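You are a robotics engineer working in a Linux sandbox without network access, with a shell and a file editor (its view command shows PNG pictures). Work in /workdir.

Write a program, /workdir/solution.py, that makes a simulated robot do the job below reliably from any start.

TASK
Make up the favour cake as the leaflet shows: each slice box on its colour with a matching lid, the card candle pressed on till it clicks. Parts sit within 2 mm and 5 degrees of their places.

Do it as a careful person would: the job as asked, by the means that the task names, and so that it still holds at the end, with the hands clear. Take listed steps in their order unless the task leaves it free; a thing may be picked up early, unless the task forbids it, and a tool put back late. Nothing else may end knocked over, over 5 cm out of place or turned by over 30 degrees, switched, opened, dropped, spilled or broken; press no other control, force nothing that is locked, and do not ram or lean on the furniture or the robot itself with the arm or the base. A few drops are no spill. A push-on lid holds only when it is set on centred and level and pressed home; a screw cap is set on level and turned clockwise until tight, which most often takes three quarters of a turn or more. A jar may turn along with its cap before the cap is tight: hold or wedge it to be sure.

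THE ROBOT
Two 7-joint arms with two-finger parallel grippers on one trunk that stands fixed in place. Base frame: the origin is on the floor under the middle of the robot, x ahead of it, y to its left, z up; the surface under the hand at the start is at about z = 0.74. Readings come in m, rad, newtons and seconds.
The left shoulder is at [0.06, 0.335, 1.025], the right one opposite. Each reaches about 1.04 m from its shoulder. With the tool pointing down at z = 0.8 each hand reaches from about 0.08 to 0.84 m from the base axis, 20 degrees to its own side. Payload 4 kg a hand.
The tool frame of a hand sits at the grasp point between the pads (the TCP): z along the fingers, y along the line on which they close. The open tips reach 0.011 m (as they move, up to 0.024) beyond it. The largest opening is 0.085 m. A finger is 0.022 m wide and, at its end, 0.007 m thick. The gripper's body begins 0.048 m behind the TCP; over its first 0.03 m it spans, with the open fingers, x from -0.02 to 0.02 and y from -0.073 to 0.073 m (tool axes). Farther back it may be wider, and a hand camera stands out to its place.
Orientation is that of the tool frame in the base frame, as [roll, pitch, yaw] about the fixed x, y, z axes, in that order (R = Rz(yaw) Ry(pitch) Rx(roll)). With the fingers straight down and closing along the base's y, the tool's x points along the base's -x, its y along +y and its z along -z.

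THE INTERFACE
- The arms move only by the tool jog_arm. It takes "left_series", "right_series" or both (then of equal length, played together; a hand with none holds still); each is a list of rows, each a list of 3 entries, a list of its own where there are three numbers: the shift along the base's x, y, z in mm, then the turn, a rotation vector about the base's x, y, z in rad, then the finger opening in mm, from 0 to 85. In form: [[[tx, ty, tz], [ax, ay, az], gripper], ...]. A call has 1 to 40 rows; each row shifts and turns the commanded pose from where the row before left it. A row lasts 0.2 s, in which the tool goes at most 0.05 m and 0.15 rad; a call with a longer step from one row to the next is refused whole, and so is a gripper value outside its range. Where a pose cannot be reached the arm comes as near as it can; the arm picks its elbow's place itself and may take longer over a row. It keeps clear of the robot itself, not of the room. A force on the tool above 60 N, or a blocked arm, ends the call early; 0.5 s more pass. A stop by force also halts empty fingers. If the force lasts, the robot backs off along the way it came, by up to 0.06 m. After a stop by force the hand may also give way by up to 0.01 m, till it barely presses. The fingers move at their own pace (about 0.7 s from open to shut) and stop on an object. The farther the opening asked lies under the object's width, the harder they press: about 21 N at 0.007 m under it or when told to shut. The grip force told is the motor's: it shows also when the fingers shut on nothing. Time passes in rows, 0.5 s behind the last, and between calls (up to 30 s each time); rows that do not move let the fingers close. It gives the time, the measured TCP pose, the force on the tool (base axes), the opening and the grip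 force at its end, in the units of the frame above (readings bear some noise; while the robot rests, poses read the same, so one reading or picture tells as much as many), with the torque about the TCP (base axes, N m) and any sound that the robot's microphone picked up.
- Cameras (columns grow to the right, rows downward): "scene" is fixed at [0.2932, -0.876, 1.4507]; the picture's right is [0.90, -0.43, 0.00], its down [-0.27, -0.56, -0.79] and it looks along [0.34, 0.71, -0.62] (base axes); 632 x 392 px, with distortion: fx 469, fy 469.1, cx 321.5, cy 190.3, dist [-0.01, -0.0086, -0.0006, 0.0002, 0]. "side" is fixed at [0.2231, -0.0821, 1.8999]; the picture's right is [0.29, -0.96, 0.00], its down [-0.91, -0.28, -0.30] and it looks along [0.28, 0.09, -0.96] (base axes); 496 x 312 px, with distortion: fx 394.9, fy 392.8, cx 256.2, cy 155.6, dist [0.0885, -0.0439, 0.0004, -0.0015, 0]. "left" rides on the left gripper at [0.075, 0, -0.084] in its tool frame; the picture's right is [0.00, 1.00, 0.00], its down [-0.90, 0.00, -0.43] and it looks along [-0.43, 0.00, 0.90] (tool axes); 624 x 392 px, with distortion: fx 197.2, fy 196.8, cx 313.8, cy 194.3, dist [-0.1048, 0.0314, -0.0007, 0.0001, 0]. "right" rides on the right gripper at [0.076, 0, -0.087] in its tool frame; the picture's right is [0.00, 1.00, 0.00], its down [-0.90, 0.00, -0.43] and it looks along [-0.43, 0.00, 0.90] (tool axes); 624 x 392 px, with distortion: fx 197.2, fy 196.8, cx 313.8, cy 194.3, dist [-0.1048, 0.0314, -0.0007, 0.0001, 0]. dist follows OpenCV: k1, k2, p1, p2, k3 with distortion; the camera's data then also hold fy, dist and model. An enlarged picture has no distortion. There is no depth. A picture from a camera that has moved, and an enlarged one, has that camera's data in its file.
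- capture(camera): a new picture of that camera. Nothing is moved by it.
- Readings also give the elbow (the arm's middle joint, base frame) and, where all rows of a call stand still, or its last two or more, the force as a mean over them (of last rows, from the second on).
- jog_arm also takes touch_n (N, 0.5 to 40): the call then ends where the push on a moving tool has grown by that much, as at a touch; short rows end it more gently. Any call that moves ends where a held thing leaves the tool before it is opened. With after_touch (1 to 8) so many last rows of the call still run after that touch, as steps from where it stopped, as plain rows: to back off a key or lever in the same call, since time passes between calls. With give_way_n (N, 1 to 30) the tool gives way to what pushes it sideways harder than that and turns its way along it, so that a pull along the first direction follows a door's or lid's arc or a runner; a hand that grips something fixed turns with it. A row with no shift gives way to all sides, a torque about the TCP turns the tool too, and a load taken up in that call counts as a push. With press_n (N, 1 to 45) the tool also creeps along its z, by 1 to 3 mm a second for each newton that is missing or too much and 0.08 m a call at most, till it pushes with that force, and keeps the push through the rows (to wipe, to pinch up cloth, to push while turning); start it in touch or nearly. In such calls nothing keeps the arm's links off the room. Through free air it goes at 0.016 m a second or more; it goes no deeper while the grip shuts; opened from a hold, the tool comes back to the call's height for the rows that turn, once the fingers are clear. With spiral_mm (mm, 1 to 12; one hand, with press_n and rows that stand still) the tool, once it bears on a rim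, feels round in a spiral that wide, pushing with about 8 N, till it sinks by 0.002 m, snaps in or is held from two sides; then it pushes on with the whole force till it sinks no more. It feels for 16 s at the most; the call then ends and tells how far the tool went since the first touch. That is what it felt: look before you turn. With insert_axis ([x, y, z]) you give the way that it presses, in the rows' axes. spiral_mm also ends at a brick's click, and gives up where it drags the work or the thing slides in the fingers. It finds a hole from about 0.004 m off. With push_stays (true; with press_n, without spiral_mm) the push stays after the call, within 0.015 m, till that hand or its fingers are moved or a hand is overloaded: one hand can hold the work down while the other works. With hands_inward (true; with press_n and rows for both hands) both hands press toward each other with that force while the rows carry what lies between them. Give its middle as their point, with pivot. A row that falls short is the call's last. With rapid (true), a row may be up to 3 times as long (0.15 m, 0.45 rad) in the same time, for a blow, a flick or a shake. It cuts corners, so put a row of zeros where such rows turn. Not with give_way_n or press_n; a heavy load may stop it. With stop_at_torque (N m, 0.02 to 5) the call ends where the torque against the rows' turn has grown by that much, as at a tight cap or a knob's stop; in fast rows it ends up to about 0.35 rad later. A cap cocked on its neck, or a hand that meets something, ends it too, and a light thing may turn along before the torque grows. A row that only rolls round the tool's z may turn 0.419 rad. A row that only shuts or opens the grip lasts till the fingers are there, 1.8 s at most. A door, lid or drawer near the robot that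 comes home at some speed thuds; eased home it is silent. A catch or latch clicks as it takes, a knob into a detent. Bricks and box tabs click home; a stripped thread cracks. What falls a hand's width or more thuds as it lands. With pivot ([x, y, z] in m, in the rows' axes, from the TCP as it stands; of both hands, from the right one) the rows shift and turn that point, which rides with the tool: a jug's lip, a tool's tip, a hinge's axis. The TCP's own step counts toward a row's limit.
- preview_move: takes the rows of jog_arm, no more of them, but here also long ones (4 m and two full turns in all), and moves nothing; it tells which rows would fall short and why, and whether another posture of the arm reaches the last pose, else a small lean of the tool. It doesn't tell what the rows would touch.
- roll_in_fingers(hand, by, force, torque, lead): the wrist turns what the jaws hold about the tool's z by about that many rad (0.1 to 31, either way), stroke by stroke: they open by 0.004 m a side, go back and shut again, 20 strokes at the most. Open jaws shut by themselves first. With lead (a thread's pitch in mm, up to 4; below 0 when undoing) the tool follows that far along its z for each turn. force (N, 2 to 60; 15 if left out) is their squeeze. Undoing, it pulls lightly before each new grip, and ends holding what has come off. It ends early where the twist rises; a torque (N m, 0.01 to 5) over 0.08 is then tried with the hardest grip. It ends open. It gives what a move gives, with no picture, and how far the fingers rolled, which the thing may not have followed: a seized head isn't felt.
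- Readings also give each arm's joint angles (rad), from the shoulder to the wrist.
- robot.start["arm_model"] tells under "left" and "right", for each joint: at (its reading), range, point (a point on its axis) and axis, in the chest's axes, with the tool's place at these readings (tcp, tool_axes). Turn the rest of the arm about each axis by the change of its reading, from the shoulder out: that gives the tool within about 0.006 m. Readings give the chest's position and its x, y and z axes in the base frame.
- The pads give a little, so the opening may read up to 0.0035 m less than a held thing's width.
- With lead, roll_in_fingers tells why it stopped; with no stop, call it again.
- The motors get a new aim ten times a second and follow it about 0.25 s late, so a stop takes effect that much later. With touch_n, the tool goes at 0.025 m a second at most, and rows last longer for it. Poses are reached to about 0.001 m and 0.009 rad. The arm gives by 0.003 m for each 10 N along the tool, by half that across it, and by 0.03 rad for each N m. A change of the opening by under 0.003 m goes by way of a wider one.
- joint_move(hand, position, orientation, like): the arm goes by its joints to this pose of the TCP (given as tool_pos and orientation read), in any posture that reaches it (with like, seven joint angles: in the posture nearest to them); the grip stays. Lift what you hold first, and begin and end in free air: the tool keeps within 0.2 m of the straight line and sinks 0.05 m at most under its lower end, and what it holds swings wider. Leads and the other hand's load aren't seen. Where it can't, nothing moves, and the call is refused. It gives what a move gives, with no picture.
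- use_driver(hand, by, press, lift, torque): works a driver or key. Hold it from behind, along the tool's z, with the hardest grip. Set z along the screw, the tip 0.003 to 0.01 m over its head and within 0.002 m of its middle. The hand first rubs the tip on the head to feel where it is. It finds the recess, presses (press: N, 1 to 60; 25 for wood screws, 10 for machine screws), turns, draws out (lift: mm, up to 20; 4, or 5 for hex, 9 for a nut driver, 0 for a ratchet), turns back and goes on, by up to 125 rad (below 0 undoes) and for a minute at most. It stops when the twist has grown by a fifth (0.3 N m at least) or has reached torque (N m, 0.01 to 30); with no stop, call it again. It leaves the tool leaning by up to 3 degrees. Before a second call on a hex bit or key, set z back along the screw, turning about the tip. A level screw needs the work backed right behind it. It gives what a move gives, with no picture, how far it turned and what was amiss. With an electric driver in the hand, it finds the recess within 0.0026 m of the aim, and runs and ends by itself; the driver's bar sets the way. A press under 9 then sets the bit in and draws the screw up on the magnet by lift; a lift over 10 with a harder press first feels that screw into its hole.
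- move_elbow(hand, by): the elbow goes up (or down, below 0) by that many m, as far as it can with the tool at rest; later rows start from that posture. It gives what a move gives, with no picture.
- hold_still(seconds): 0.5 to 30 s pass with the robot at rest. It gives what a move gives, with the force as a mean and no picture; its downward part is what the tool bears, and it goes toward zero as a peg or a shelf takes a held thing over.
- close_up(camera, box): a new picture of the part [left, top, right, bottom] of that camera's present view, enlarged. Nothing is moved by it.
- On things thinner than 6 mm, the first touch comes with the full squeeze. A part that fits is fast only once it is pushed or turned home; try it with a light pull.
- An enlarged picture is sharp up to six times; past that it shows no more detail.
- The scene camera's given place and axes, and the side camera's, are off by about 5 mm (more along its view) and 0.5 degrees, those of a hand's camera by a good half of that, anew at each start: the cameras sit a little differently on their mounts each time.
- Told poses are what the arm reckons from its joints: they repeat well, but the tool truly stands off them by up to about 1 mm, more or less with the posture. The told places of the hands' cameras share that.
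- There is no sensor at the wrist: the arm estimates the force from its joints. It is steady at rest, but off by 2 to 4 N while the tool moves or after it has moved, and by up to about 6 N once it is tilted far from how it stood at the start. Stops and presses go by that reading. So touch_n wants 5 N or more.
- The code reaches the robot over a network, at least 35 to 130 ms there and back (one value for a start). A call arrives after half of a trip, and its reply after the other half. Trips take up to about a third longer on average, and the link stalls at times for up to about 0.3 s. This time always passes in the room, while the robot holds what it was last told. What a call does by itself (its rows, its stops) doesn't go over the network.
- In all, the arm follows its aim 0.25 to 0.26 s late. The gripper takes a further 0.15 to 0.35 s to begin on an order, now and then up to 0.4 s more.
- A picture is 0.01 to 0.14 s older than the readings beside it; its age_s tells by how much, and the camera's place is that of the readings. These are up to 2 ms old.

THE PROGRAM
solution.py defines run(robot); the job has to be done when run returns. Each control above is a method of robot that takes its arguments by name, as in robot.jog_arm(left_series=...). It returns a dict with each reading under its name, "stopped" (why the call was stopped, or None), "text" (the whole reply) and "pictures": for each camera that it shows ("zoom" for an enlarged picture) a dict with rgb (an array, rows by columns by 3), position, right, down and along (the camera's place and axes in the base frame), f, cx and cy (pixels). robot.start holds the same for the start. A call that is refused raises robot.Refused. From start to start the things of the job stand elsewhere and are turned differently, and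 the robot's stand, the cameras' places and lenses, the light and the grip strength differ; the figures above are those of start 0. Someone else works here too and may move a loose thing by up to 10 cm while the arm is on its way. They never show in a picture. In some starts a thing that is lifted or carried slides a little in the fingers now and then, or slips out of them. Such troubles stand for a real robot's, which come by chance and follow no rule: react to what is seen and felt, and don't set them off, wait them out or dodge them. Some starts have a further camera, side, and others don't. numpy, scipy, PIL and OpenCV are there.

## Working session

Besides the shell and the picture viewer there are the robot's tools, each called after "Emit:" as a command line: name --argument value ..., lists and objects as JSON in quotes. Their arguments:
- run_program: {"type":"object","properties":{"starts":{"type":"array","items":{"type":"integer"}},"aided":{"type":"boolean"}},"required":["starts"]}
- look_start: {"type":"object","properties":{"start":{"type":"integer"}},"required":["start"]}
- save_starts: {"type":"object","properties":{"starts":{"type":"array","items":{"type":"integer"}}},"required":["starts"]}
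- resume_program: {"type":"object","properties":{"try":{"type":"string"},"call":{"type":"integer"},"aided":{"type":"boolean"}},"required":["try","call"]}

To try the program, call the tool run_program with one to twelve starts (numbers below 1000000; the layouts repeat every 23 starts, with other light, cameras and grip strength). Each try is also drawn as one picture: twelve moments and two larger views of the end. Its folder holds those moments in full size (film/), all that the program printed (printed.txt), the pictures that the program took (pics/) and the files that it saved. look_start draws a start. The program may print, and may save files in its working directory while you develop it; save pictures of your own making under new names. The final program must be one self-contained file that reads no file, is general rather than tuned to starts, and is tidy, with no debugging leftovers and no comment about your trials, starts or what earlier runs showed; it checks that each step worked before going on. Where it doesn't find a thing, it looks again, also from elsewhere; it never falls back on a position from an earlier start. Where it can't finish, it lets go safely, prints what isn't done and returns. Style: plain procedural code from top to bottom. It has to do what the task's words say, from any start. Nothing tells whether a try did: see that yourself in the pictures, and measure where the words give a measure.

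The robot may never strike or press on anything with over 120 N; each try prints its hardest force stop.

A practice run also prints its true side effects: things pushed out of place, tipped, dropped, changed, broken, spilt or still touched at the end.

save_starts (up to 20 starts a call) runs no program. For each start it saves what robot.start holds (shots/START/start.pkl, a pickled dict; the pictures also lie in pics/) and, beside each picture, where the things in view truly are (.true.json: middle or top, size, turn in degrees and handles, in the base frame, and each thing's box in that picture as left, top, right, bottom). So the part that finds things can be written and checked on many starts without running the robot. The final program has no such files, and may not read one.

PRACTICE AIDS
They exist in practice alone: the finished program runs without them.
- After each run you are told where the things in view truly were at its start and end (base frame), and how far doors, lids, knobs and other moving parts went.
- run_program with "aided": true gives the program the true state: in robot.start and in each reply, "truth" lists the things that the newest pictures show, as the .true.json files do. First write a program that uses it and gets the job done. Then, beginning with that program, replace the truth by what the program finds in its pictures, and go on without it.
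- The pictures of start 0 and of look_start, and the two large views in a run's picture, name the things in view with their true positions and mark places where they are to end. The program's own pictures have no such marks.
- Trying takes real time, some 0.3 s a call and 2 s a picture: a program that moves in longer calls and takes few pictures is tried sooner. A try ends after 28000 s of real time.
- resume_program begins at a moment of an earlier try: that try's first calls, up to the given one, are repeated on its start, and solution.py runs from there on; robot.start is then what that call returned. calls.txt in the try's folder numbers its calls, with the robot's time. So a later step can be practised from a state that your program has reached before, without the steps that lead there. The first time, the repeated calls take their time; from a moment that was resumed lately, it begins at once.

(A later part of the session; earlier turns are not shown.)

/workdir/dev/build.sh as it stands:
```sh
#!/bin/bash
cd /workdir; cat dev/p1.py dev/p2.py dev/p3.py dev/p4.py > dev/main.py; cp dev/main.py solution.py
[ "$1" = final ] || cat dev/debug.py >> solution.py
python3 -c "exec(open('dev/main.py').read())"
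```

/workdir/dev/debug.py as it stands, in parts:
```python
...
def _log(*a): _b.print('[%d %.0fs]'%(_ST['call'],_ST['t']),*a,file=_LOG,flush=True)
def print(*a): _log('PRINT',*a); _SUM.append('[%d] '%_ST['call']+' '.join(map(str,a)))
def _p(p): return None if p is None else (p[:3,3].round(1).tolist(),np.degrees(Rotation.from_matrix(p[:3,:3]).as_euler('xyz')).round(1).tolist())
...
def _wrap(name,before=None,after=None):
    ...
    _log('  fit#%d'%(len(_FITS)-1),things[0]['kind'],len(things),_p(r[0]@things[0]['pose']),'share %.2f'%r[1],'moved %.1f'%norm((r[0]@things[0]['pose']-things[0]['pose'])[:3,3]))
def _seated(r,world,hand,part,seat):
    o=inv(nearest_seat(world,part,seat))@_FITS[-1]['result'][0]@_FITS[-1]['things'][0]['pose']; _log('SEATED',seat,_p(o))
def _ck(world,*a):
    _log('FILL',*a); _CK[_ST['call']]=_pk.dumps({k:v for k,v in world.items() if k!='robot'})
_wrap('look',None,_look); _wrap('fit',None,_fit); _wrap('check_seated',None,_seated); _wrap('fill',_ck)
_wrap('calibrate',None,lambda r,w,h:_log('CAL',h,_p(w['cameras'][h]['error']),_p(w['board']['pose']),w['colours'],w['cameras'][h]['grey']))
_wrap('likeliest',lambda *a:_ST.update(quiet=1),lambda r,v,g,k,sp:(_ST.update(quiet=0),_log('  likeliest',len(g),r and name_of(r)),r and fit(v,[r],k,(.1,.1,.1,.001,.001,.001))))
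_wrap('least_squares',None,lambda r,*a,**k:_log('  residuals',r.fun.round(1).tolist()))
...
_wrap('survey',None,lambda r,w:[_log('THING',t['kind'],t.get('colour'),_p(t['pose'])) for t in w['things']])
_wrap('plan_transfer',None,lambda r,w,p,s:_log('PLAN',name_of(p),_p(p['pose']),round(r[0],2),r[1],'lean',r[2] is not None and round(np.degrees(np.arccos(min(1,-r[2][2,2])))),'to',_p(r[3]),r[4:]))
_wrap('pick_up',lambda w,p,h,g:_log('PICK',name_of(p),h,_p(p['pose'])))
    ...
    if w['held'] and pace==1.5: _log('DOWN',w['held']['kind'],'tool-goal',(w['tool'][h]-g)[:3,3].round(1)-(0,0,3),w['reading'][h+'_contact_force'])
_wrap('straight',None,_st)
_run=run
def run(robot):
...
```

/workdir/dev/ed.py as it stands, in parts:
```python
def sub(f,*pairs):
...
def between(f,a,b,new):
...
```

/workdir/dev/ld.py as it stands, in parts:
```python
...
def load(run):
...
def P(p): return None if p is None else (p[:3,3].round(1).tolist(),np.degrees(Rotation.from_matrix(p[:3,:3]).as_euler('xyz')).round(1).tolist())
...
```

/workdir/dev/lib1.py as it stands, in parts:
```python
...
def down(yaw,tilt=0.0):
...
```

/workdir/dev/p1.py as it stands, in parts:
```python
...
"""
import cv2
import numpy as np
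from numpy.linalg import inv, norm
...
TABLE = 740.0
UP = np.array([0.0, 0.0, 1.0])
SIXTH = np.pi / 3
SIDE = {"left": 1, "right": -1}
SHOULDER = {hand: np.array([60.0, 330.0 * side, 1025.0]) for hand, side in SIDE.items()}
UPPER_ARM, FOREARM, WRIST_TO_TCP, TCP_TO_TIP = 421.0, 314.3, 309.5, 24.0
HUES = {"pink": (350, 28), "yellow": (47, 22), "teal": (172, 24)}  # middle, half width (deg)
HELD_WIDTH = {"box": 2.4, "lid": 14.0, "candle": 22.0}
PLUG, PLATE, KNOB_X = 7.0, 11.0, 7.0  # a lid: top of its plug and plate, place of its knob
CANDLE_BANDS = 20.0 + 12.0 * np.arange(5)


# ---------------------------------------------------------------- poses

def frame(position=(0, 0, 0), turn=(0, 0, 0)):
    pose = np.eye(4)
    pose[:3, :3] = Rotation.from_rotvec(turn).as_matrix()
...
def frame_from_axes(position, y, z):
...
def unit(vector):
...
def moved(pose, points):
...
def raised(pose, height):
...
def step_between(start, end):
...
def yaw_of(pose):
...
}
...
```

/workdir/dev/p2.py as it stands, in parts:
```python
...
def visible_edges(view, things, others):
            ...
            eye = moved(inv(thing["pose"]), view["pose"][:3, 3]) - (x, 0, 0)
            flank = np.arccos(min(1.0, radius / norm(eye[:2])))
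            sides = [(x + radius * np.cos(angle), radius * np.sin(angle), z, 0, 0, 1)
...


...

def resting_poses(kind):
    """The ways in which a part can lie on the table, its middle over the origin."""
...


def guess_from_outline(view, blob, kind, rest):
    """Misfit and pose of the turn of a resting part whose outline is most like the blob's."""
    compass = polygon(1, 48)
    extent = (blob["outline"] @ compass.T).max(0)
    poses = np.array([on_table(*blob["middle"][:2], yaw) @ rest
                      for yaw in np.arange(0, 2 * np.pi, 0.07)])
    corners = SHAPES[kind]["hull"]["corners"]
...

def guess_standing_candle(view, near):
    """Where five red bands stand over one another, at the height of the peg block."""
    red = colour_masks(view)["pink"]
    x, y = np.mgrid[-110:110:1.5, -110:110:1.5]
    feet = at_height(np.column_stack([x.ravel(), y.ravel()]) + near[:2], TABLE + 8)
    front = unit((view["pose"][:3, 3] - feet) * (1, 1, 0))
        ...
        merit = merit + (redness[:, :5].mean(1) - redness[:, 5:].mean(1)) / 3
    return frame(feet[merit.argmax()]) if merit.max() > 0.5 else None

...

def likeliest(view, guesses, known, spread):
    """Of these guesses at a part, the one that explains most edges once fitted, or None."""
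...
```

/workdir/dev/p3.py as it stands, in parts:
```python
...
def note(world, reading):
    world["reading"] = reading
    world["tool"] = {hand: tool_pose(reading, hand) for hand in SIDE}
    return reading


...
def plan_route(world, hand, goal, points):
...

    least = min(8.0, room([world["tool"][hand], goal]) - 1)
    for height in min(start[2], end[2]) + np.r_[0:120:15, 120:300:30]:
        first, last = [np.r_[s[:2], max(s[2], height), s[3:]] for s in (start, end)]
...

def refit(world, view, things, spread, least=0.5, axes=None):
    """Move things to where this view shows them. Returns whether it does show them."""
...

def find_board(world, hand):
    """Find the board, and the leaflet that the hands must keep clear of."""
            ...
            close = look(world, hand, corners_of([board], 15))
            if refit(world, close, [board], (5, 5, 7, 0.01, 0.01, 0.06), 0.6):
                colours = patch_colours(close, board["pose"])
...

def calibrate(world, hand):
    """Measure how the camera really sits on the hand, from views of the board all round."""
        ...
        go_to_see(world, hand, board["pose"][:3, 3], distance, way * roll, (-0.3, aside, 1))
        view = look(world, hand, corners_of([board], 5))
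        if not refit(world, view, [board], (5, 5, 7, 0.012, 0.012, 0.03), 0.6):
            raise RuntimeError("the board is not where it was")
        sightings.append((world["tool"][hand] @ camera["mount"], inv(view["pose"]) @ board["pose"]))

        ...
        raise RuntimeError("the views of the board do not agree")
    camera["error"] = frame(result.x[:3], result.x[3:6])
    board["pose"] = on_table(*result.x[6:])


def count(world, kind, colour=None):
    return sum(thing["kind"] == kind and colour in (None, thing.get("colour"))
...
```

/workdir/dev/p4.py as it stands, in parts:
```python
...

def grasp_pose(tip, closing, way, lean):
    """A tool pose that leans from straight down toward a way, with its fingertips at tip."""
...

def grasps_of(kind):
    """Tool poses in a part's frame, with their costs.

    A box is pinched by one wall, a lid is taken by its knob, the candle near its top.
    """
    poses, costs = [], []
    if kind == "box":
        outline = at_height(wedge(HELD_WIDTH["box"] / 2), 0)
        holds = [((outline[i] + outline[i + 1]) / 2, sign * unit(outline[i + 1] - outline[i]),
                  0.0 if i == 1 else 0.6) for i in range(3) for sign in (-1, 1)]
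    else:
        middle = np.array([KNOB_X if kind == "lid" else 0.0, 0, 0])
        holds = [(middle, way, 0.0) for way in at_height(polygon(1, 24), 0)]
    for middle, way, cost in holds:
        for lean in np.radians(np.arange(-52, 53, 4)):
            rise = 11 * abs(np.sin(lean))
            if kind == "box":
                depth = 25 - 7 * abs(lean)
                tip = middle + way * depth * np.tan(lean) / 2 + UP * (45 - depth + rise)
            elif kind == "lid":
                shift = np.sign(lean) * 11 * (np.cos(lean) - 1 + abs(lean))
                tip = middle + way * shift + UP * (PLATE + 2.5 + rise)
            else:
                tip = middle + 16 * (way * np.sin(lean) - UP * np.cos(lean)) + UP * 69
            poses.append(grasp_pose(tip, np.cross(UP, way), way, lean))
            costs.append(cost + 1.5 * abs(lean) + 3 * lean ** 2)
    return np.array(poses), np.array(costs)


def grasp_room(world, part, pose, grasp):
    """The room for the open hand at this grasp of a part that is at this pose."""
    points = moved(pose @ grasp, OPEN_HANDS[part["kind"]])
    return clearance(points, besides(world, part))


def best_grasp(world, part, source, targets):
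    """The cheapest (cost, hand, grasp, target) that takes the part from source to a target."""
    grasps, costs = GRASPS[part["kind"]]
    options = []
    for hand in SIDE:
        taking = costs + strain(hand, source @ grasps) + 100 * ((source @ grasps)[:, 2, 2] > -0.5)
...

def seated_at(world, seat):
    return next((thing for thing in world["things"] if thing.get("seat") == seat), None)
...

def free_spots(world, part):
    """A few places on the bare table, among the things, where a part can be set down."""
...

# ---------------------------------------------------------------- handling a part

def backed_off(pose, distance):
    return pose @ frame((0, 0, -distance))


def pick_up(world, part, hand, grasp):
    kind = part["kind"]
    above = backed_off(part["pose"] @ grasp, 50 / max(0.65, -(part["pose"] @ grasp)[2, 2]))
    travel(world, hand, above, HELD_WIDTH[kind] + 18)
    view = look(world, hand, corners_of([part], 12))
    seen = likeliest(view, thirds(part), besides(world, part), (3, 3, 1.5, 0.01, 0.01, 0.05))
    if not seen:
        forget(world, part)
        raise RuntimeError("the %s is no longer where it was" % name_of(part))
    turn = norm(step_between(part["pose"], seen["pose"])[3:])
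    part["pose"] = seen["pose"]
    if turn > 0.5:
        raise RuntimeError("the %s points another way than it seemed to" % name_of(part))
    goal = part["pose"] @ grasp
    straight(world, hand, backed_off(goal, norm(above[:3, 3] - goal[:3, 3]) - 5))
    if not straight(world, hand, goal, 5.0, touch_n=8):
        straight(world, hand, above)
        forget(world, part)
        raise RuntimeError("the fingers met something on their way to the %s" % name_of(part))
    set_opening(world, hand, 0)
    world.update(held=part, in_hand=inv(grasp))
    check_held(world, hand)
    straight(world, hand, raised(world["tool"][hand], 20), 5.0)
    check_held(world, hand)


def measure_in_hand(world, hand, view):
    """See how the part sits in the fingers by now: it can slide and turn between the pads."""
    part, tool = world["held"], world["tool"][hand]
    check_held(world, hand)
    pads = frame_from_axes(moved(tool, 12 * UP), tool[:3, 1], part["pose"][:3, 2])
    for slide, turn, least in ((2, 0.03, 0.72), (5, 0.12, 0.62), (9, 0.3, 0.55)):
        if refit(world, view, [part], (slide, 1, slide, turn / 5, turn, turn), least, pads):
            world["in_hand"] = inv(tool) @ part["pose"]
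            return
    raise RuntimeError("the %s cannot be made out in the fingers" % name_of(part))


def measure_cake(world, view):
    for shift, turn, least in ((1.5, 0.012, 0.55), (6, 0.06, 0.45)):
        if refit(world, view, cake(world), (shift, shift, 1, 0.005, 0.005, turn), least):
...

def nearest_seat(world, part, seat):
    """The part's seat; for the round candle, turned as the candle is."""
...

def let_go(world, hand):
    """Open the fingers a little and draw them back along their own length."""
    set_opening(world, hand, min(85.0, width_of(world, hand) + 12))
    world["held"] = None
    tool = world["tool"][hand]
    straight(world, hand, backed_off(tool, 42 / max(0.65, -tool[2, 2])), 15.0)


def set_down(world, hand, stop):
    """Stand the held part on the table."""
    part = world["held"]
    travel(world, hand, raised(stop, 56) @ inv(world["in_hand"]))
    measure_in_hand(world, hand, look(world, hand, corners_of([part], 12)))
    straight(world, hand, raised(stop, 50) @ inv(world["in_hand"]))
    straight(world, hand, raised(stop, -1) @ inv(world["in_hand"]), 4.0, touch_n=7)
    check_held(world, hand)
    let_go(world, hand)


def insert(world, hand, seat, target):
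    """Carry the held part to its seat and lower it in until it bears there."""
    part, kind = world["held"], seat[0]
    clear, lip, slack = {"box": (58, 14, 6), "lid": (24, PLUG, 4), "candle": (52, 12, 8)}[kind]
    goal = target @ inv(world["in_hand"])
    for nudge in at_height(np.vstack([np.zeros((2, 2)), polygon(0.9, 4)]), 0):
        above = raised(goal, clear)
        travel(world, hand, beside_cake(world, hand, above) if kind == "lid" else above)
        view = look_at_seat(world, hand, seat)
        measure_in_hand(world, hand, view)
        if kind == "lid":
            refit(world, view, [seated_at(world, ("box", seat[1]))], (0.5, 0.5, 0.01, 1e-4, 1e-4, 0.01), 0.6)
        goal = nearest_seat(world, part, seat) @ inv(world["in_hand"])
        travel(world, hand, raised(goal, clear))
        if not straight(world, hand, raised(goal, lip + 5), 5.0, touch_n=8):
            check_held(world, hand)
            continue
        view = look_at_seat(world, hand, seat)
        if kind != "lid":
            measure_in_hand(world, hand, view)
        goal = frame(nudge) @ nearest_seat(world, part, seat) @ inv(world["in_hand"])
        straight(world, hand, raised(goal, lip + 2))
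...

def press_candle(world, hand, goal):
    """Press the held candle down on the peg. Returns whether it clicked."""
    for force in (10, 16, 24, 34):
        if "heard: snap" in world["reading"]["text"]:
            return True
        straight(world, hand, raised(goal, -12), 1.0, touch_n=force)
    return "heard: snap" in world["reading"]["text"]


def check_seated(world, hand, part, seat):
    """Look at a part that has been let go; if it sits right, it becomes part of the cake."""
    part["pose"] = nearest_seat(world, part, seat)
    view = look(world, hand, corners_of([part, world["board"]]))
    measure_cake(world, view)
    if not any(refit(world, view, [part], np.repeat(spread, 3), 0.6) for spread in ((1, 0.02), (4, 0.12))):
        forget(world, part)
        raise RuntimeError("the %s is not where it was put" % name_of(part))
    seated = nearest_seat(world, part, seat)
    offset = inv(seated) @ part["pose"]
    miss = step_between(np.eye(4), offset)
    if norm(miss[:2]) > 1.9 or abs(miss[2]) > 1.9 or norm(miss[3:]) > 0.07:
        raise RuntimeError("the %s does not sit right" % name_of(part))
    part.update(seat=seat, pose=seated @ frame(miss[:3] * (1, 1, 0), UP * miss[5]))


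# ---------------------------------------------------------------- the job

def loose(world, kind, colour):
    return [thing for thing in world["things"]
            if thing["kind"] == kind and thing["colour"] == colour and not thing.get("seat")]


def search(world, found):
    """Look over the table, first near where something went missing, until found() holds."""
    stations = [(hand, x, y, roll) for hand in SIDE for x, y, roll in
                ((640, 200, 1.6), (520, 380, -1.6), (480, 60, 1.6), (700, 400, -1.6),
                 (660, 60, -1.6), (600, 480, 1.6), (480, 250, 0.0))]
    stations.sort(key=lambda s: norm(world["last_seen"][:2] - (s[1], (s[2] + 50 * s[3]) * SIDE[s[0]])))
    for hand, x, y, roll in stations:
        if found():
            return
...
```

```bash
cd /workdir && cat > /tmp/e.py <<'EOF'
exec(open('/workdir/dev/ed.py').read())
# ---- p2
between('p2.py','def resting_poses','def guess_from_outline','''def resting_on(kind, down):
    """A part on the plane z = 0, with this direction of its own pointing down."""
    x = unit(np.cross((0, 1, 0), -np.array(down)))
    pose = inv(frame_from_axes((0, 0, 0), np.cross(-np.array(down), x), -np.array(down)))
    corners = moved(pose, SHAPES[kind]["hull"]["corners"])
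    return frame(-np.r_[(corners.min(0) + corners.max(0))[:2] / 2, corners[:, 2].min()]) @ pose


def resting_poses(kind):
    """The ways in which a part can come to lie, upright first."""
    sides = at_height(-polygon(1, 3), 0)
    downs = {"box": [UP, *sides], "lid": [*(sides + 1.3 * UP), *(sides - 0.5 * UP)], "candle": sides[:1]}
    return [resting_on(kind, down) for down in (-UP, *downs[kind])]


''')
sub('p2.py','''def guess_standing_candle(view, near):
    """Where five red bands stand over one another, at the height of the peg block."""''','''def guess_standing_candle(view, near, height):
    """Where five red bands stand over one another, on a foot at this height, if anywhere."""''',
'near[:2], TABLE + 8)','near[:2], TABLE + height)',
'''    return frame(feet[merit.argmax()]) if merit.max() > 0.5 else None''',
'''    candle = {"kind": "candle", "colour": None, "pose": frame(feet[merit.argmax()])}
    return [candle] if merit.max() > 0.5 else []''')
between('p2.py','def likeliest',None,'''def likeliest(view, guesses, known, *spreads):
    """Of these guesses at a part, the one that explains most edges once fitted, or None."""
    best, most = None, 0.0
    for spread in spreads:
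        for guess in guesses:
            motion, share = fit(view, [guess], known, spread)
            if share > 0.6:
                part = dict(guess, pose=motion @ guess["pose"])
                points = visible_edges(view, [part], known)[0]
                cells = project(view, points) // (3 * magnification(view, part["pose"][:3, 3]))
                evidence = (share - 0.5) * len(np.unique(cells, axis=0))
                if evidence > most:
                    best, most = part, evidence
        most *= 1.1
    return best


def in_full_view(view, part):
    points = moved(part["pose"], SHAPES[part["kind"]]["skin"])
    return (in_picture(view, project(view, points)) & ~hidden(view, points, [])).mean() > 0.85


def recognise(view, blob, known):
    """The upright box or lid that a blob shows, or None."""
    ranked = [(*guess_from_outline(view, blob, kind), kind) for kind in ("box", "lid")]
    guesses = [guess for misfit, pose, kind in ranked if misfit < 0.06
               for guess in thirds({"kind": kind, "colour": blob["colour"], "pose": pose})]
    part = likeliest(view, guesses, known, LEVEL)
    return part if part and in_full_view(view, part) else None


def recognise_anyhow(view, kind, colour, known):
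    """A part of this kind and colour in the view, however it has come to lie, or None."""
    distances = strange_edges(view, colour or "pink", known)
    guesses = []
    for rest in resting_poses(kind):
        places = []
        for merit, pose in sorted(guess_from_edges(view, distances, kind, rest), key=lambda g: -g[0]):
            place = moved(pose, (6, 0, 10))
            if merit > 0.3 and all(norm(place - other) > 15 for other in places):
                places.append(place)
                guesses.append((merit - 0.05 * len(places), {"kind": kind, "colour": colour, "pose": pose}))
    guesses = [third for _, part in sorted(guesses, key=lambda g: -g[0])[:6] for third in thirds(part)]
    return likeliest(view, guesses, known, ASKEW)


''')
sub('p2.py','def guess_from_outline(view, blob, kind, rest):','def guess_from_outline(view, blob, kind):',
'''    poses = np.array([on_table(*blob["middle"][:2], yaw) @ rest
                      for yaw in np.arange(0, 2 * np.pi, 0.07)])''','''    poses = np.array([on_table(*blob["middle"][:2], yaw) for yaw in np.arange(0, 2 * np.pi, 0.07)])''',
'the turn of a resting part','the turn of an upright part',
'np.arccos(min(1.0, radius / norm(eye[:2])))','np.arccos(radius / max(radius, norm(eye[:2])))')
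sub('p1.py','''CANDLE_BANDS = 20.0 + 12.0 * np.arange(5)
''','''CANDLE_BANDS = 20.0 + 12.0 * np.arange(5)

# How far a first guess at a pose may be off: three shifts and three turns.
LEVEL = (2.5, 2.5, 1.5, 0.01, 0.01, 0.05)
ASKEW = (3, 3, 5, 0.09, 0.09, 0.05)
ROUGH = (5, 5, 7, 0.012, 0.012, 0.05)
''')
# ---- p3
between('p3.py','def refit','def find_board','''def refit(world, view, things, spread, least, axes=None):
    """Move things to where this view shows them, seeking ever wider. Returns whether it does."""
    best = None
    for scale in (1, 2.5, 5):
        motion, share = fit(view, things, besides(world, *things), scale * np.array(spread), axes)
        if share > least:
            best, least = motion, share + 0.05
        if least > 0.8:
            break
    if best is not None:
        for thing in things:
            thing["pose"] = best @ thing["pose"]
    return best is not None


''')
sub('p3.py','(5, 5, 7, 0.01, 0.01, 0.06), 0.6','ROUGH, 0.6',
'''def calibrate(world, hand):''','''def look_at_cake(world, hand):
    """A view in which the cake has been measured anew, even if it has been shifted."""
    board = world["board"]
    for _ in range(2):
        view = look(world, hand, corners_of(cake(world), 10))
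        if refit(world, view, cake(world), ROUGH, 0.6):
            return view
        guess = guess_board(look(world, hand))
        if guess is not None:
            turn = SIXTH * round((yaw_of(board["pose"]) - yaw_of(guess)) / SIXTH)
            motion = guess @ frame(turn=UP * turn) @ inv(board["pose"])
            for thing in cake(world):
                thing["pose"] = motion @ thing["pose"]
    raise RuntimeError("the board cannot be made out")


def calibrate(world, hand):''',
'''        view = look(world, hand, corners_of([board], 5))
        if not refit(world, view, [board], (5, 5, 7, 0.012, 0.012, 0.03), 0.6):
            raise RuntimeError("the board is not where it was")
''','''        view = look_at_cake(world, hand)
''',
'''    camera["error"] = frame(result.x[:3], result.x[3:6])
''','''    camera.update(error=frame(result.x[:3], result.x[3:6]), calibrated=True)
''',
'''    world["tool"] = {hand: tool_pose(reading, hand) for hand in SIDE}
''','''    world["tool"] = {hand: tool_pose(reading, hand) for hand in SIDE}
    world["clicked"] |= "heard: snap" in reading["text"]
''',
'''    least = min(8.0, room([world["tool"][hand], goal]) - 1)
''','''    at_ends = room([world["tool"][hand], goal])
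    least = min(5.0, at_ends / 2, at_ends - 1)
''')
between('p3.py','def count(world',None,'''def missing(world):
    """Kind and colour of the parts whose places are not known."""
    known = [(thing["kind"], thing.get("colour")) for thing in world["things"]]
    wanted = {(kind, colour): 2 for kind in ("box", "lid") for colour in HUES} | {("candle", None): 1}
    return [name for name, number in wanted.items() if known.count(name) < number]


def find_upright(world, view, middle):
    """Record the parts that stand upright about the middle of an enlarged view."""
    if ("candle", None) in missing(world):
        guesses = guess_standing_candle(view, middle, 8) + guess_standing_candle(view, middle, 0)
        candle = likeliest(view, guesses, world["things"], LEVEL)
        if candle and in_full_view(view, candle):
            world["things"].append(candle)
            if candle["pose"][2, 3] > TABLE + 4:
                world["things"].append({"kind": "block", "pose": raised(candle["pose"], -8)})
    for blob in strange_blobs(view, world["things"]):
        if norm(blob["middle"] - middle) < 45:
            part = recognise(view, blob, world["things"])
            world["things"] += [part] if part else []


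def find_fallen(world, hand, view):
    """Record the missing parts that an enlarged view shows, however they lie."""
    for kind, colour in missing(world):
        part = recognise_anyhow(view, kind, colour, world["things"])
        if part:
            close = look(world, hand, corners_of([part], 15))
            again = recognise_anyhow(close, kind, colour, world["things"])
            part = likeliest(close, thirds(part) + thirds(again or part), world["things"], ASKEW)
        if part and in_full_view(close, part):
            if abs(clearance(moved(part["pose"], SHAPES[kind]["skin"]), world["things"])) < 9:
                world["things"].append(part)


def scan(world, hand, view):
    """Enlarge each unexplained blob of a wide view, and record the parts that they show."""
    tried = []
    for _ in range(12):
        colours = [colour or "pink" for _, colour in missing(world)]
        middles = [blob["middle"] for blob in strange_blobs(view, world["things"])
                   if (blob["colour"] in colours or ("candle", None) in missing(world))
                   and norm((blob["middle"] - view["pose"][:3, 3])[:2]) < 470
                   and all(norm(blob["middle"] - middle) > 25 for middle in tried)]
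        if not middles:
            return
        middle = min(middles, key=lambda point: norm(point - view["pose"][:3, 3]))
        tried.append(middle)
        close = look(world, hand, np.vstack([around(middle, 65), middle + 70 * UP]))
        if world["last_seen"] is not None:
            find_fallen(world, hand, close)
        find_upright(world, close, middle)


''')
# ---- p4
between('p4.py','def grasps_of','def seated_at','''def grasps_of(kind):
    """Tool poses in a part's frame, with their costs.

    A box is pinched by one wall, a lid is taken by its knob, the candle near its top.
    A box that lies on its side can also be taken from rim to floor.
    """
    poses, costs = [], []
    if kind == "box":
        outline = at_height(wedge(HELD_WIDTH["box"] / 2), 0)
        holds = [(a + (b - a) * share, sign * unit(b - a), cost) for sign in (-1, 1) for a, b, share, cost
                 in zip(outline, outline[1:], (0.45, 0.5, 0.55), (0.6, 0.0, 0.6))]
        for ridge in at_height(polygon(1, 3), 0):
            for lean in np.radians(np.arange(-30, 31, 10)):
                z = moved(frame(turn=UP * lean), -ridge)
                poses += [frame_from_axes((5.8, 0, 22.5) + 24 * ridge, sign * UP, z) for sign in (-1, 1)]
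                costs += [1 + abs(lean)] * 2
    else:
        middle = np.array([KNOB_X if kind == "lid" else 0.0, 0, 0])
        holds = [(middle, way, 0.0) for way in at_height(polygon(1, 24), 0)]
    for middle, way, cost in holds:
        for lean in np.radians(np.r_[-52:53:4, (-90, -75, 75, 90) * (kind == "candle")]):
            rise, z = 11 * abs(np.sin(lean)), way * np.sin(lean) - UP * np.cos(lean)
            if kind == "box":
                depth = 25 - 7 * abs(lean)
                tips = [way * depth * np.tan(lean) / 2 + UP * (45 - depth + rise)]
            elif kind == "lid":
                shift = np.sign(lean) * 11 * (np.cos(lean) - 1 + abs(lean))
                tips = [way * shift + UP * (PLATE + 2.5 + rise)]
            else:
                shallow = (7.5 - 11 * np.cos(lean)) / max(0.5, abs(np.sin(lean)))
                tips = [UP * 69 + 16 * z] + [UP * 60 + shallow * z] * int(abs(lean) > 0.75)
            for rank, tip in enumerate(tips):
                poses.append(frame_from_axes(middle + tip - TCP_TO_TIP * z, np.cross(UP, way), z))
                costs.append(cost + rank + 1.5 * abs(lean) + 3 * min(lean ** 2, 0.8))
    return np.array(poses), np.array(costs)


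def opening_for(kind, grasp):
    """How wide the fingers are opened on their way to a grasp."""
    return 18 + (45 if abs(grasp[2, 1]) > 0.7 else HELD_WIDTH[kind])


@cache
def closing_hand(opening):
    """Points all over the open hand, and all along the way that its fingers go in closing."""
    ends = zip(finger_solids(opening)[:4], finger_solids(opening - 18))
    return np.vstack([hand_skin(opening), skin([solid(a["corners"], b["corners"]) for a, b in ends], 4.0)])


def grasp_room(world, part, pose, grasp):
    """The room for the hand at this grasp of a part that is at this pose."""
    points = moved(pose @ grasp, closing_hand(opening_for(part["kind"], grasp)))
    return clearance(points, besides(world, part))


def effort(hand, poses):
    """The arm's strain, counting a tool that is tilted by over 60 degrees as out of reach."""
    return strain(hand, poses) + 100 * (poses[..., 2, 2] > -0.5)


def best_grasp(world, part, source, targets):
    """The cheapest (cost, hand, grasp, target) that takes the part from source to a target."""
    grasps, costs = GRASPS[part["kind"]]
    for tried in part.get("tried", []):
        costs = costs + 1.5 * ((grasps[:, :3, :3] * tried[:3, :3]).sum((1, 2)) > 2.7)
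    tips = source @ grasps @ np.array([(x, y, TCP_TO_TIP, 1) for x in (-11, 11) for y in (-17, 17)]).T
    options = []
    for hand in SIDE:
        taking = costs + effort(hand, source @ grasps) + 100 * (tips[:, 2].min(1) < TABLE)
        for target in targets:
            total = taking + effort(hand, target @ grasps) + 0.4 * (hand != world["active"])
            options += [(total[i], hand, i, target) for i in np.flatnonzero(total < 100)]
    best, at_source = (np.inf, None, None, None), {}
    for cost, hand, i, target in sorted(options, key=lambda option: option[0]):
        if cost >= best[0]:
            break
        if i not in at_source:
            at_source[i] = grasp_room(world, part, source, grasps[i])
        if at_source[i] > 1 and cost + (8 - at_source[i]) / 5 < best[0]:
            room = min(8.0, at_source[i], grasp_room(world, part, target, grasps[i]))
            cost += (8 - room) / 5 + 2 * (room < 2.5)
            if room > 1 and cost < best[0]:
                best = (cost, hand, grasps[i], target)
    return best


''')
between('p4.py','def grasp_pose','def grasps_of','')
between('p4.py','def free_spots','# ---------------------------------------------------------------- handling','''def table_stops(world, part, like):
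    """Poses on the bare table, among the things, for a part: upright, or lying like this pose."""
    things = [thing for thing in besides(world, part) if thing["kind"] != "leaflet"]
    used = ConvexHull(world["used"]).equations
    spots = np.mgrid[400:720:20, -460:461:20].reshape(2, -1).T
    spots = spots[(spots @ used[:, :2].T + used[:, 2]).max(1) < 0]
    room = np.min([norm(spots - thing["pose"][:2, 3], axis=1)
                   - {"board": 105, "candle": 70}.get(thing["kind"], 45) for thing in things], axis=0)
    cost = norm(spots - part["pose"][:2, 3], axis=1) / 3 + abs(spots[:, 0] - 560)
    cost += 10 * np.maximum(0, 75 - room)
    chosen = []
    for spot in spots[room > 50][cost[room > 50].argsort()]:
        if all(norm(spot - other) > 120 for other in chosen):
            chosen.append(spot)
    rests = [np.eye(4)]
    if abs(like[2, 2]) < 0.5 and part["kind"] == "box":
        rests.append(max(resting_poses("box"), key=lambda rest: rest[2, :3] @ like[2, :3]))
    elif abs(like[2, 2]) < 0.5 and part["kind"] == "candle":
        rests = [resting_on("candle", -like[2, :3] * (1, 1, 0))]
    return [on_table(*spot, k * np.pi / 6) @ rest for spot in chosen[:5] for k in range(12) for rest in rests]


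def plan_transfer(world, part, seat):
    """(cost, hand, grasp, target, stop): stop is a place on the table for a change of grip, or None."""
    seats = seat_poses(world, seat)
    best = best_grasp(world, part, part["pose"], seats) + (None,)
    if best[0] > REGRIP_COST + (6 if part["kind"] == "candle" else 1):
        stops = table_stops(world, part, part["pose"])
        upright = [stop for stop in stops if stop[2, 2] > 0.9]
        for stop in stops:
            cost, hand, grasp, _ = best_grasp(world, part, part["pose"], [stop])
            cost += REGRIP_COST + norm((stop - part["pose"])[:2, 3]) / 500
            if cost < best[0] and stop[2, 2] < 0.9 and upright:
                cost += REGRIP_COST + 2 + best_grasp(world, part, stop, upright)[0]
            elif cost < best[0]:
                cost += best_grasp(world, part, stop, seats)[0]
            if cost < best[0]:
                best = (cost, hand, grasp, None, stop)
    return best


GRASPS = {kind: grasps_of(kind) for kind in HELD_WIDTH}
REGRIP_COST = 4.0


''')
between('p4.py','def pick_up','def nearest_seat','''def pick_up(world, part, hand, grasp):
    """Look at the part from just above, grip it and lift it a little."""
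    above = backed_off(part["pose"] @ grasp, 50)
    travel(world, hand, above, opening_for(part["kind"], grasp))
    view = look(world, hand, corners_of([part], 12))
    seen = likeliest(view, thirds(part), besides(world, part), LEVEL, ASKEW)
    if not seen:
        forget(world, part)
        raise RuntimeError("the %s is no longer where it was" % name_of(part))
    turn = norm(step_between(part["pose"], seen["pose"])[3:])
    part["pose"] = seen["pose"]
    if turn > 0.5 or grasp_room(world, part, part["pose"], grasp) < -0.5:
        raise RuntimeError("the %s lies otherwise than it seemed to" % name_of(part))
    part["tried"] = part.get("tried", []) + [grasp]
    goal = part["pose"] @ grasp
    straight(world, hand, backed_off(goal, 45))
    if not straight(world, hand, goal, 5.0, touch_n=8) and norm((world["tool"][hand] - goal)[:3, 3]) > 3:
        straight(world, hand, above)
        raise RuntimeError("the fingers met something on their way to the %s" % name_of(part))
    set_opening(world, hand, 0)
    world.update(held=part, in_hand=inv(grasp), taken_from=part["pose"], clicked=False)
    straight(world, hand, raised(world["tool"][hand], 20), 5.0)
    check_held(world, hand)


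def measure_in_hand(world, hand, view):
    """See how the part sits in the fingers by now: it can slide and turn between the pads."""
    part, tool = world["held"], world["tool"][hand]
    check_held(world, hand)
    across = np.cross(tool[:3, 1], part["pose"][:3, 2] - 0.01 * tool[:3, 2])
    pads = frame_from_axes(moved(tool, 12 * UP), tool[:3, 1], np.cross(across, tool[:3, 1]))
    seen = refit(world, view, [part], (2, 0.6, 2, 0.006, 0.045, 0.045), 0.55, pads)
    world["in_hand"] = inv(tool) @ part["pose"]
    return seen


def measure_cake(world, view):
    if not refit(world, view, cake(world), (1.5, 1.5, 1, 0.004, 0.004, 0.012), 0.5):
        raise RuntimeError("the board is not where it was")


''')
sub('p4.py','''def backed_off(pose, distance):
    return pose @ frame((0, 0, -distance))''','''def backed_off(pose, height):
    """The tool drawn back along its fingers until it is about this much higher."""
    return pose @ frame(-UP * height / max(0.7, -pose[2, 2]))''')
between('p4.py','def let_go','def press_candle','''def let_go(world, hand):
    """Open the fingers a little and draw them back along their own length."""
    set_opening(world, hand, min(85.0, width_of(world, hand) + 12))
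    world["held"] = None
    straight(world, hand, backed_off(world["tool"][hand], 42), 15.0)


def set_down(world, hand, stop):
    """Put the held part down on the table."""
    part = world["held"]
    travel(world, hand, raised(stop, 56) @ inv(world["in_hand"]))
    measure_in_hand(world, hand, look(world, hand, corners_of([part], 12)))
    straight(world, hand, raised(stop, 50) @ inv(world["in_hand"]))
    straight(world, hand, raised(stop, -1) @ inv(world["in_hand"]), 4.0, touch_n=7)
    check_held(world, hand)
    let_go(world, hand)


def put_aside(world, hand):
    """Free the hand of a part that could not be seated."""
    part, grasp = world["held"], inv(world["in_hand"])
    stops = [stop for stop in table_stops(world, part, world["taken_from"])
             if effort(hand, stop @ grasp) < 100 and grasp_room(world, part, stop, grasp) > 1]
    stops.sort(key=lambda stop: effort(hand, stop @ grasp) + norm((stop - part["pose"])[:2, 3]) / 200)
    set_down(world, hand, stops[0] if stops else world["taken_from"])


def insert(world, hand, seat, target):
    """Carry the held part to its seat and lower it in until it bears there."""
    part, kind = world["held"], seat[0]
    clear, lip, slack = {"box": (58, 14, 6), "lid": (24, PLUG, 4), "candle": (52, 12, 8)}[kind]
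    goal = target @ inv(world["in_hand"])
    for nudge in at_height(np.vstack([np.zeros((2, 2)), polygon(0.9, 3)]), 0):
        above = raised(goal, clear)
        travel(world, hand, beside_cake(world, hand, above) if kind == "lid" else above)
        view = look_at_seat(world, hand, seat)
        if not measure_in_hand(world, hand, view):
            raise RuntimeError("the %s cannot be made out in the fingers" % name_of(part))
        goal = nearest_seat(world, part, seat) @ inv(world["in_hand"])
        travel(world, hand, raised(goal, clear))
        if not straight(world, hand, raised(goal, lip + 5), 5.0, touch_n=8):
            check_held(world, hand)
            continue
        view = look_at_seat(world, hand, seat)
        if kind != "lid":
            measure_in_hand(world, hand, view)
        goal = frame(nudge) @ nearest_seat(world, part, seat) @ inv(world["in_hand"])
        straight(world, hand, raised(goal, lip + 2))
        straight(world, hand, raised(goal, -3), 1.5, touch_n=6)
        check_held(world, hand)
        if (world["tool"][hand] - goal)[2, 3] < slack or kind == "candle" and world["clicked"]:
            return goal
        straight(world, hand, raised(goal, lip + 5), 3.0)
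    raise RuntimeError("the %s does not go in" % name_of(part))


''')
between('p4.py','def press_candle',None,'''def press_candle(world, hand, goal):
    """Press the held candle down on the peg, ever harder, till it clicks."""
    for force in (10, 16, 24, 34):
        if not world["clicked"]:
            straight(world, hand, raised(goal, -12), 1.0, touch_n=force)
            check_held(world, hand)


def seat_error(world, part, seat):
    """How far a part is from its seat, as a share of what the job allows."""
    miss = step_between(nearest_seat(world, part, seat), part["pose"])
    return max(norm(miss[:2]) / 2, abs(miss[2]) / 2, norm(miss[3:]) / np.radians(5))


def sits_right(world, hand, part, seat):
    """Look at a part that has been let go, if need be from other sides too."""
    for roll in (None, 1.2, -1.2):
        if roll is not None:
            go_to_see(world, hand, part["pose"][:3, 3], 210, roll)
        view = look(world, hand, corners_of([part, world["board"]]))
        measure_cake(world, view)
        seen = refit(world, view, [part], (1, 1, 1, 0.02, 0.02, 0.02), 0.6)
        if seen and seat_error(world, part, seat) < 0.95:
            return True
    return False


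def check_seated(world, hand, part, seat):
    """Make a part that sits right a piece of the cake."""
    part.pop("seat", None)
    if not sits_right(world, hand, part, seat):
        raise RuntimeError("the %s does not sit right" % name_of(part))
    if part["kind"] == "candle" and not world["clicked"]:
        raise RuntimeError("the candle has not clicked")
    seated = nearest_seat(world, part, seat)
    offset = inv(seated) @ part["pose"]
    part.update(seat=seat, pose=seated @ frame(offset[:3, 3] * (1, 1, 0), UP * yaw_of(offset)))


# ---------------------------------------------------------------- the job

def nearer_hand(point):
    return "left" if point[1] > 0 else "right"


def look_round(world, point, roll):
    """Look for the missing parts from above a point."""
    hand = nearer_hand(point) if abs(point[1]) > 150 else world["active"] or nearer_hand(point)
    middle = np.r_[point[:2], TABLE + 25]
    go_to_see(world, hand, middle, 270, roll, (0.0, 0.0, 1.0))
    if norm(middle - world["board"]["pose"][:3, 3]) < 180:
        refit(world, look(world, hand, corners_of(cake(world))), cake(world), LEVEL, 0.55)
    find_fallen(world, hand, look(world, hand, around(middle, 100)))
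    if missing(world):
        scan(world, hand, look(world, hand))


def search(world):
    """Look for the missing parts: where one was last seen, then all over the table."""
    last_seen, board = world["last_seen"], world["board"]["pose"][:3, 3]
    for roll in (None, 1.8, -1.8):
        if missing(world) and last_seen is not None:
            look_round(world, last_seen, roll)
    stations = [(hand, x, y, roll) for hand in SIDE for x, y, roll in
                ((640, 200, 1.6), (520, 380, -1.6), (480, 60, 1.6), (700, 400, -1.6),
                 (660, 60, -1.6), (600, 480, 1.6), (480, 250, 0.0))]
    focus = board if last_seen is None else last_seen
    stations.sort(key=lambda s: norm(focus[:2] - (s[1], (s[2] + 50 * s[3]) * SIDE[s[0]])))
    for hand, x, y, roll in stations:
        if missing(world):
            scan(world, hand, overview(world, hand, x, y, roll))
    for roll in (0.9, -0.9):
        if missing(world):
            look_round(world, board, roll)
    if missing(world):
        raise RuntimeError("a %s was not found" % name_of(dict(zip(("kind", "colour"), missing(world)[0]))))


def survey(world):
    """Find everything on the table, and calibrate both hand cameras."""
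    for hand in SIDE:
        park(world, hand)
    for hand in ("right", "left"):
        if world["board"] is None:
            find_board(world, hand)
    if world["board"] is None:
        raise RuntimeError("the cake board was not found")
    for hand in ("right", "left"):
        if not world["cameras"][hand]["calibrated"]:
            calibrate(world, hand)
            for x, y, roll in ((640, 200, 1.6), (560, 340, -1.6)):
                scan(world, hand, overview(world, hand, x, y, roll))
    search(world)
    world["used"] = [thing["pose"][:2, 3] for thing in world["things"]]
    world["seats"] = leaflet_order(world)


def leaflet_order(world):
    """The seats in the leaflet's order: far boxes, near boxes, far lids, near lids, candle."""
    places = [seat_poses(world, ("box", pocket))[0][:3, 3] for pocket in range(6)]
    far = sorted(range(6), key=lambda pocket: -places[pocket][0])[:3]
    pockets = sorted(range(6), key=lambda k: (k not in far, -norm(places[k] - SHOULDER["left"])))
    return [(kind, pocket) for kind in ("box", "lid") for pocket in pockets] + [("candle", None)]


def wanted_at(world, seat):
    kind, pocket = seat
    return {"kind": kind, "colour": None if kind == "candle" else world["colours"][pocket]}


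def fill(world, seat):
    """One attempt to bring the right part to a seat, or a step nearer to it."""
    search(world)
    wanted = wanted_at(world, seat)
    parts = [thing for thing in world["things"]
             if wanted.items() <= thing.items() and "seat" not in thing]
    for part in parts:
        if world["clicked"] if seat[0] == "candle" else seat_error(world, part, seat) < 0.95:
            hand = world["active"] or nearer_hand(part["pose"][:3, 3])
            go_to_see(world, hand, part["pose"][:3, 3], 230)
            return check_seated(world, hand, part, seat)
    plans = [(*plan_transfer(world, part, seat), part) for part in parts]
    standing = [part["pose"][2, 2] > 0.997 and part["pose"][2, 3] < TABLE + 5 for part in parts]
    cost, hand, grasp, target, stop, part = plans[np.argmin([plan[0] for plan in plans] + 50 * np.array(standing))]
    if cost == np.inf:
        forget(world, part)
        raise RuntimeError("the %s cannot be gripped as it lies" % name_of(part))
    pick_up(world, part, hand, grasp)
    if stop is not None:
        set_down(world, hand, stop)
        part["tried"].pop()
        return
    goal = insert(world, hand, seat, target)
    if seat[0] == "candle":
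        press_candle(world, hand, goal)
    part["pose"] = nearest_seat(world, part, seat)
    let_go(world, hand)
    check_seated(world, hand, part, seat)


def free_hand(world):
    """After a setback, put down what is still held, and see where the cake stands."""
    hand = world["active"]
    if world["held"] and world["held"]["kind"] == "candle" and world["clicked"]:
        let_go(world, hand)
    elif world["held"]:
        put_aside(world, hand)
        go_to_see(world, hand, world["board"]["pose"][:3, 3], 290)
        look_at_cake(world, hand)


def new_world(robot):
    world = {"robot": robot, "things": [], "board": None, "seats": None, "last_seen": None,
             "held": None, "active": None, "clicked": False,
             "opening": {hand: 85 for hand in SIDE}, "cameras": {}}
    note(world, robot.start)
    world["commanded"] = dict(world["tool"])
    for hand in SIDE:
        picture = robot.start["pictures"][hand]
        view = make_view(picture, camera_pose(picture), 1)
        view["fingers"] = placed(finger_solids(85), world["tool"][hand], 3.0)
        world["cameras"][hand] = {
            "mount": inv(world["tool"][hand]) @ view["pose"], "error": np.eye(4), "calibrated": False,
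            "lens": view["lens"], "dist": np.array(picture["dist"], float),
            "size": np.array(view["rgb"].shape[1::-1]), "grey": table_grey(view)}
    return world


def attempt(world, step, *arguments):
    """Carry out a step, and tell what went wrong if it fails."""
    try:
        step(world, *arguments)
    except (RuntimeError, world["robot"].Refused) as trouble:
        print("setback:", trouble)


def make_cake(world):
    for _ in range(3):
        if world["seats"] is None:
            attempt(world, survey)
    for seat in world["seats"] or []:
        for _ in range(8):
            if not seated_at(world, seat):
                attempt(world, free_hand)
            if not seated_at(world, seat) and not world["held"]:
                attempt(world, fill, seat)
        if not seated_at(world, seat):
            return


def lower_and_let_go(world, hand):
    drop = corners_of([world["held"]])[:, 2].min() - TABLE
    straight(world, hand, raised(world["tool"][hand], -drop), 4.0, touch_n=7)
    let_go(world, hand)


def run(robot):
    world = new_world(robot)
    make_cake(world)
    attempt(world, free_hand)
    if world["held"]:
        attempt(world, lower_and_let_go, world["active"])
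    if world["active"]:
        attempt(world, park, world["active"])
    if world["seats"] is None:
        print("not done: the board and all its parts could not be found")
        return
    unseated = [name_of(wanted_at(world, seat)) for seat in world["seats"] if not seated_at(world, seat)]
    print("not done: " + ", ".join(unseated) if unseated else "the cake is made up")
''')
sub('p1.py','import cv2\n','from functools import cache\n\nimport cv2\n')
sub('debug.py','''def _seated(r,world,hand,part,seat):
    o=inv(nearest_seat(world,part,seat))@_FITS[-1]['result'][0]@_FITS[-1]['things'][0]['pose']; _log('SEATED',seat,_p(o))''','''def _seated(r,world,hand,part,seat):
    _log('SEATED',r,seat,_p(inv(nearest_seat(world,part,seat))@part['pose']))''',"_wrap('check_seated',None","_wrap('sits_right',None",
"lambda r,v,g,k,sp:","lambda r,v,g,k,*sp:","'to',_p(r[3]),r[4:])","'to',_p(r[4]))",
"_wrap('straight',None,_st)","_wrap('straight',None,_st)\n_wrap('find_fallen',None,lambda r,w,h,v:_log('FALLEN view',v['id'],'missing',missing(w),w['things'][-1]['kind'],_p(w['things'][-1]['pose'])))")
EOF
python3 /tmp/e.py; dev/build.sh; python3 --version; cat > /tmp/t.py <<'EOF'
exec(open('/workdir/dev/ld.py').read())
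import time,warnings; warnings.simplefilter('ignore')
for k in HELD_WIDTH: print(k,len(GRASPS[k][0]),[P(p) for p in resting_poses(k)][:3])
def show(r): return round(r[0],2),r[1],r[2] is not None and round(np.degrees(np.arccos(min(1,-r[2][2,2])))),P(r[4])
for run,c,seat in (('013_start9',128,('box',2)),('013_start17',134,('box',2))):
    D,d=load(run); w=pickle.loads(D['ck'][c])
    for p in w['things']:
        if p['kind']=='box' and p['colour']=='teal' and 'seat' not in p:
            t=time.time(); print(show(plan_transfer(w,p,seat)),time.time()-t); box=p
for yaw in range(0,360,45):
    box['pose']=on_table(650,300,np.radians(yaw))@resting_poses('box')[2]
    t=time.time(); print('side',yaw,show(plan_transfer(w,box,seat)),round(time.time()-t,1))
D,d=load('013_start12'); w=pickle.loads(D['ck'][248]); c=[t for t in w['things'] if t['kind']=='candle'][0]
t=time.time(); print(show(plan_transfer(w,c,('candle',None))),time.time()-t)
for yaw in range(0,360,60):
    c['pose']=on_table(750,-170,np.radians(yaw))@resting_poses('candle')[1]
    t=time.time(); print('lying',yaw,show(plan_transfer(w,c,('candle',None))),round(time.time()-t,1))
EOF
OMP_NUM_THREADS=1 python3 /tmp/t.py
```

```text
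Python 3.13.15
box 204 [([0.0, 0.0, 0.0], [0.0, 0.0, 0.0]), ([0.0, 0.0, 45.0], [180.0, 0.0, 180.0]), ([22.5, 8.4, 20.4], [90.0, -30.0, -90.0])]
lid 648 [([0.0, 0.0, 0.0], [0.0, 0.0, 0.0]), ([3.2, 1.1, 21.2], [146.3, -17.7, -168.5]), ([-4.6, 0.0, 27.4], [180.0, 37.6, 180.0])]
candle 984 [([0.0, 0.0, 0.0], [0.0, 0.0, 0.0]), ([52.5, 0.0, 10.7], [90.0, -30.0, -90.0])]
(np.float64(7.48), 'left', 32, ([680.0, 340.0, 740.0], [0.0, 0.0, 150.0])) 1.017890214920044
(np.float64(4.63), 'left', 44, None) 0.033722639083862305
side 0 (np.float64(3.26), 'left', 36, None) 0.0
side 45 (np.float64(3.11), 'left', 36, None) 0.0
side 90 (np.float64(3.72), 'left', 44, None) 0.0
side 135 (np.float64(8.41), 'left', 52, None) 1.0
side 180 (np.float64(13.2), 'left', 90, ([638.6, 324.7, 760.4], [90.0, -30.0, -150.0])) 1.0
side 225 (np.float64(9.2), 'left', 52, ([700.0, 240.0, 740.0], [0.0, 0.0, -150.0])) 1.2
side 270 (np.float64(8.19), 'left', 44, ([700.0, 240.0, 740.0], [0.0, 0.0, -150.0])) 1.2
side 315 (np.float64(2.17), 'left', 36, None) 0.0
(np.float64(1.52), 'right', 28, None) 0.026147127151489258
lying 0 (np.float64(7.7), 'left', 44, None) 0.5
lying 60 (np.float64(7.3), 'right', 44, None) 0.3
lying 120 (np.float64(20.31), 'right', 75, ([680.0, -107.5, 750.7], [90.0, -30.0, -0.0])) 10.1
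lying 180 (np.float64(20.89), 'right', 90, ([680.0, -107.5, 750.7], [90.0, -30.0, -0.0])) 8.7
lying 240 (np.float64(20.51), 'right', 90, ([706.2, -245.5, 750.7], [90.0, -30.0, -150.0])) 13.5
lying 300 (np.float64(7.49), 'right', 44, None) 0.3
```

```bash
cd /workdir && cat > /tmp/e.py <<'EOF'
exec(open('/workdir/dev/ed.py').read())
sub('p3.py','''    world["clicked"] |= "heard: snap" in reading["text"]
''','''    if world["held"] and world["held"]["kind"] == "candle" and "heard: snap" in reading["text"]:
        world["clicked"] = True
''','''            forget(world, part)
            raise RuntimeError("the %s slipped''','''            forget(world, part)
            straight(world, hand, raised(world["tool"][hand], 40))
            raise RuntimeError("the %s slipped''')
between('p3.py','def find_board','def look_at_cake','''def find_board(world):
    """Find the board, and the leaflet that the hands must keep clear of."""
    views = []
    for hand in ("right", "left"):
        for x, y, roll in ((580, 130, -1.6), (600, -100, 1.6), (500, 0, 0.0), (640, 220, -1.6)):
            views.append(overview(world, hand, x, y, roll))
            board = {"kind": "board", "pose": guess_board(views[-1])}
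            if world["board"] is None and board["pose"] is not None:
                close = look(world, hand, corners_of([board], 15))
                if refit(world, close, [board], ROUGH, 0.6):
                    colours = patch_colours(close, board["pose"])
                    if sorted(colours) == sorted(2 * list(HUES)):
                        world.update(board=board, colours=colours, things=[board])
            leaflet = find_leaflet(views) if world["board"] and len(views) > 1 else None
            if leaflet is not None:
                world["things"].append({"kind": "leaflet", "pose": leaflet})
                return
    raise RuntimeError("the %s was not found" % ("leaflet" if world["board"] else "cake board"))


''')
sub('p4.py','''    for hand in ("right", "left"):
        if world["board"] is None:
            find_board(world, hand)
    if world["board"] is None:
        raise RuntimeError("the cake board was not found")
''','''    if world["board"] is None:
        find_board(world)
''',''', taken_from=part["pose"], clicked=False)
    straight(world, hand, raised(world["tool"][hand], 20), 5.0)
''',''', taken_from=part["pose"])
    straight(world, hand, raised(world["tool"][hand], 20), 5.0)
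    world["clicked"] = False
''','''            return True
    return False


def check_seated''','''            return True
    if not seen and not world["clicked"]:
        forget(world, part)
    return False


def check_seated''','''    part.pop("seat", None)
''','')
open('/workdir/dev/debug.py','a').write('''
DROP=None
def _drops():
    g=globals(); o=g['play']; done=set()
    def play(world,hand,poses,**k):
        h=world['held']
        if 'rng' not in _ST:
            _ST['rng']=np.random.default_rng(int(abs(world['robot'].start['left_tool_pos'][0]*1e4+world['robot'].start['pictures']['left']['f']*10))); _ST['mode']=DROP[_ST['rng'].integers(len(DROP))]
        key=sum('seat' in t for t in world['things'])
        if h and not k and len(poses)>8 and key not in done and norm((poses[-1]-poses[0])[:2,3])>60:
            done.add(key)
            if _ST['rng'].random()<_ST['mode'].get(h['kind'],0):
                n=int(_ST['rng'].integers(0,len(poses)-2)); poses=(poses+poses[-1:]*4)[:n+4]; previous=[world['commanded'][hand]]+poses[:-1]
                rows=[[s[:3].tolist(),s[3:].tolist(),0 if i<n else width_of(world,hand)+4] for i,s in enumerate(step_between(a,b) for a,b in zip(previous,poses))]
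                rows+=[[[0,0,25],[0,0,0],rows[-1][2]]]*2
                note(world,world['robot'].jog_arm(**{hand+'_series':rows})); world['commanded'][hand]=world['tool'][hand]
                _log('TESTDROP',name_of(h),n); o(world,hand,[world['tool'][hand]]); return False
        return o(world,hand,poses,**k)
    g['play']=play
''')
open('/workdir/dev/build.sh','w').write('''#!/bin/bash
# build.sh [final | "[{'box':.6},{'lid':.6,'candle':1}]"]
cd /workdir; cat dev/p1.py dev/p2.py dev/p3.py dev/p4.py > dev/main.py; cp dev/main.py solution.py
if [ "$1" != final ]; then cat dev/debug.py >> solution.py; [ -n "$1" ] && printf "DROP=$1\\n_drops()\\n" >> solution.py; fi
python3 -c "exec(open('dev/main.py').read())"
''')
EOF
python3 /tmp/e.py; dev/build.sh; python3 -m pyflakes dev/main.py 2>&1 | head; export OMP_NUM_THREADS=1; python3 dev/bench.py scan '013_start1[235]' '013_start20' 2>&1 | tail
```

```text
python3.13: No module named pyflakes
013_start12 l1 l3 l1 l2 l3 l2 b2 -29 -29 -29 b2 -44 b2 b1 b2 -48 -48 -49 b1
013_start13 l2 l3 l1 l2 l1 l3 b4 -31 -31 -31 -45 b0 b3 -48 b2 -50 b2 b4
013_start15 l1 l2 l2 -23 l3 -26 b4 l2 l1 b1 b0 b2 b2 -47 b2
013_start20 l1 l2 l3 l3 -23 b5 b5 l1 l3 b1 b1 b2 b2 -47 -48 -48 -48 -49 -49 -50 -50 -53 -54 -54 -55 -56 -56 -57 -57 -57 -58 -58 -58 -58
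```

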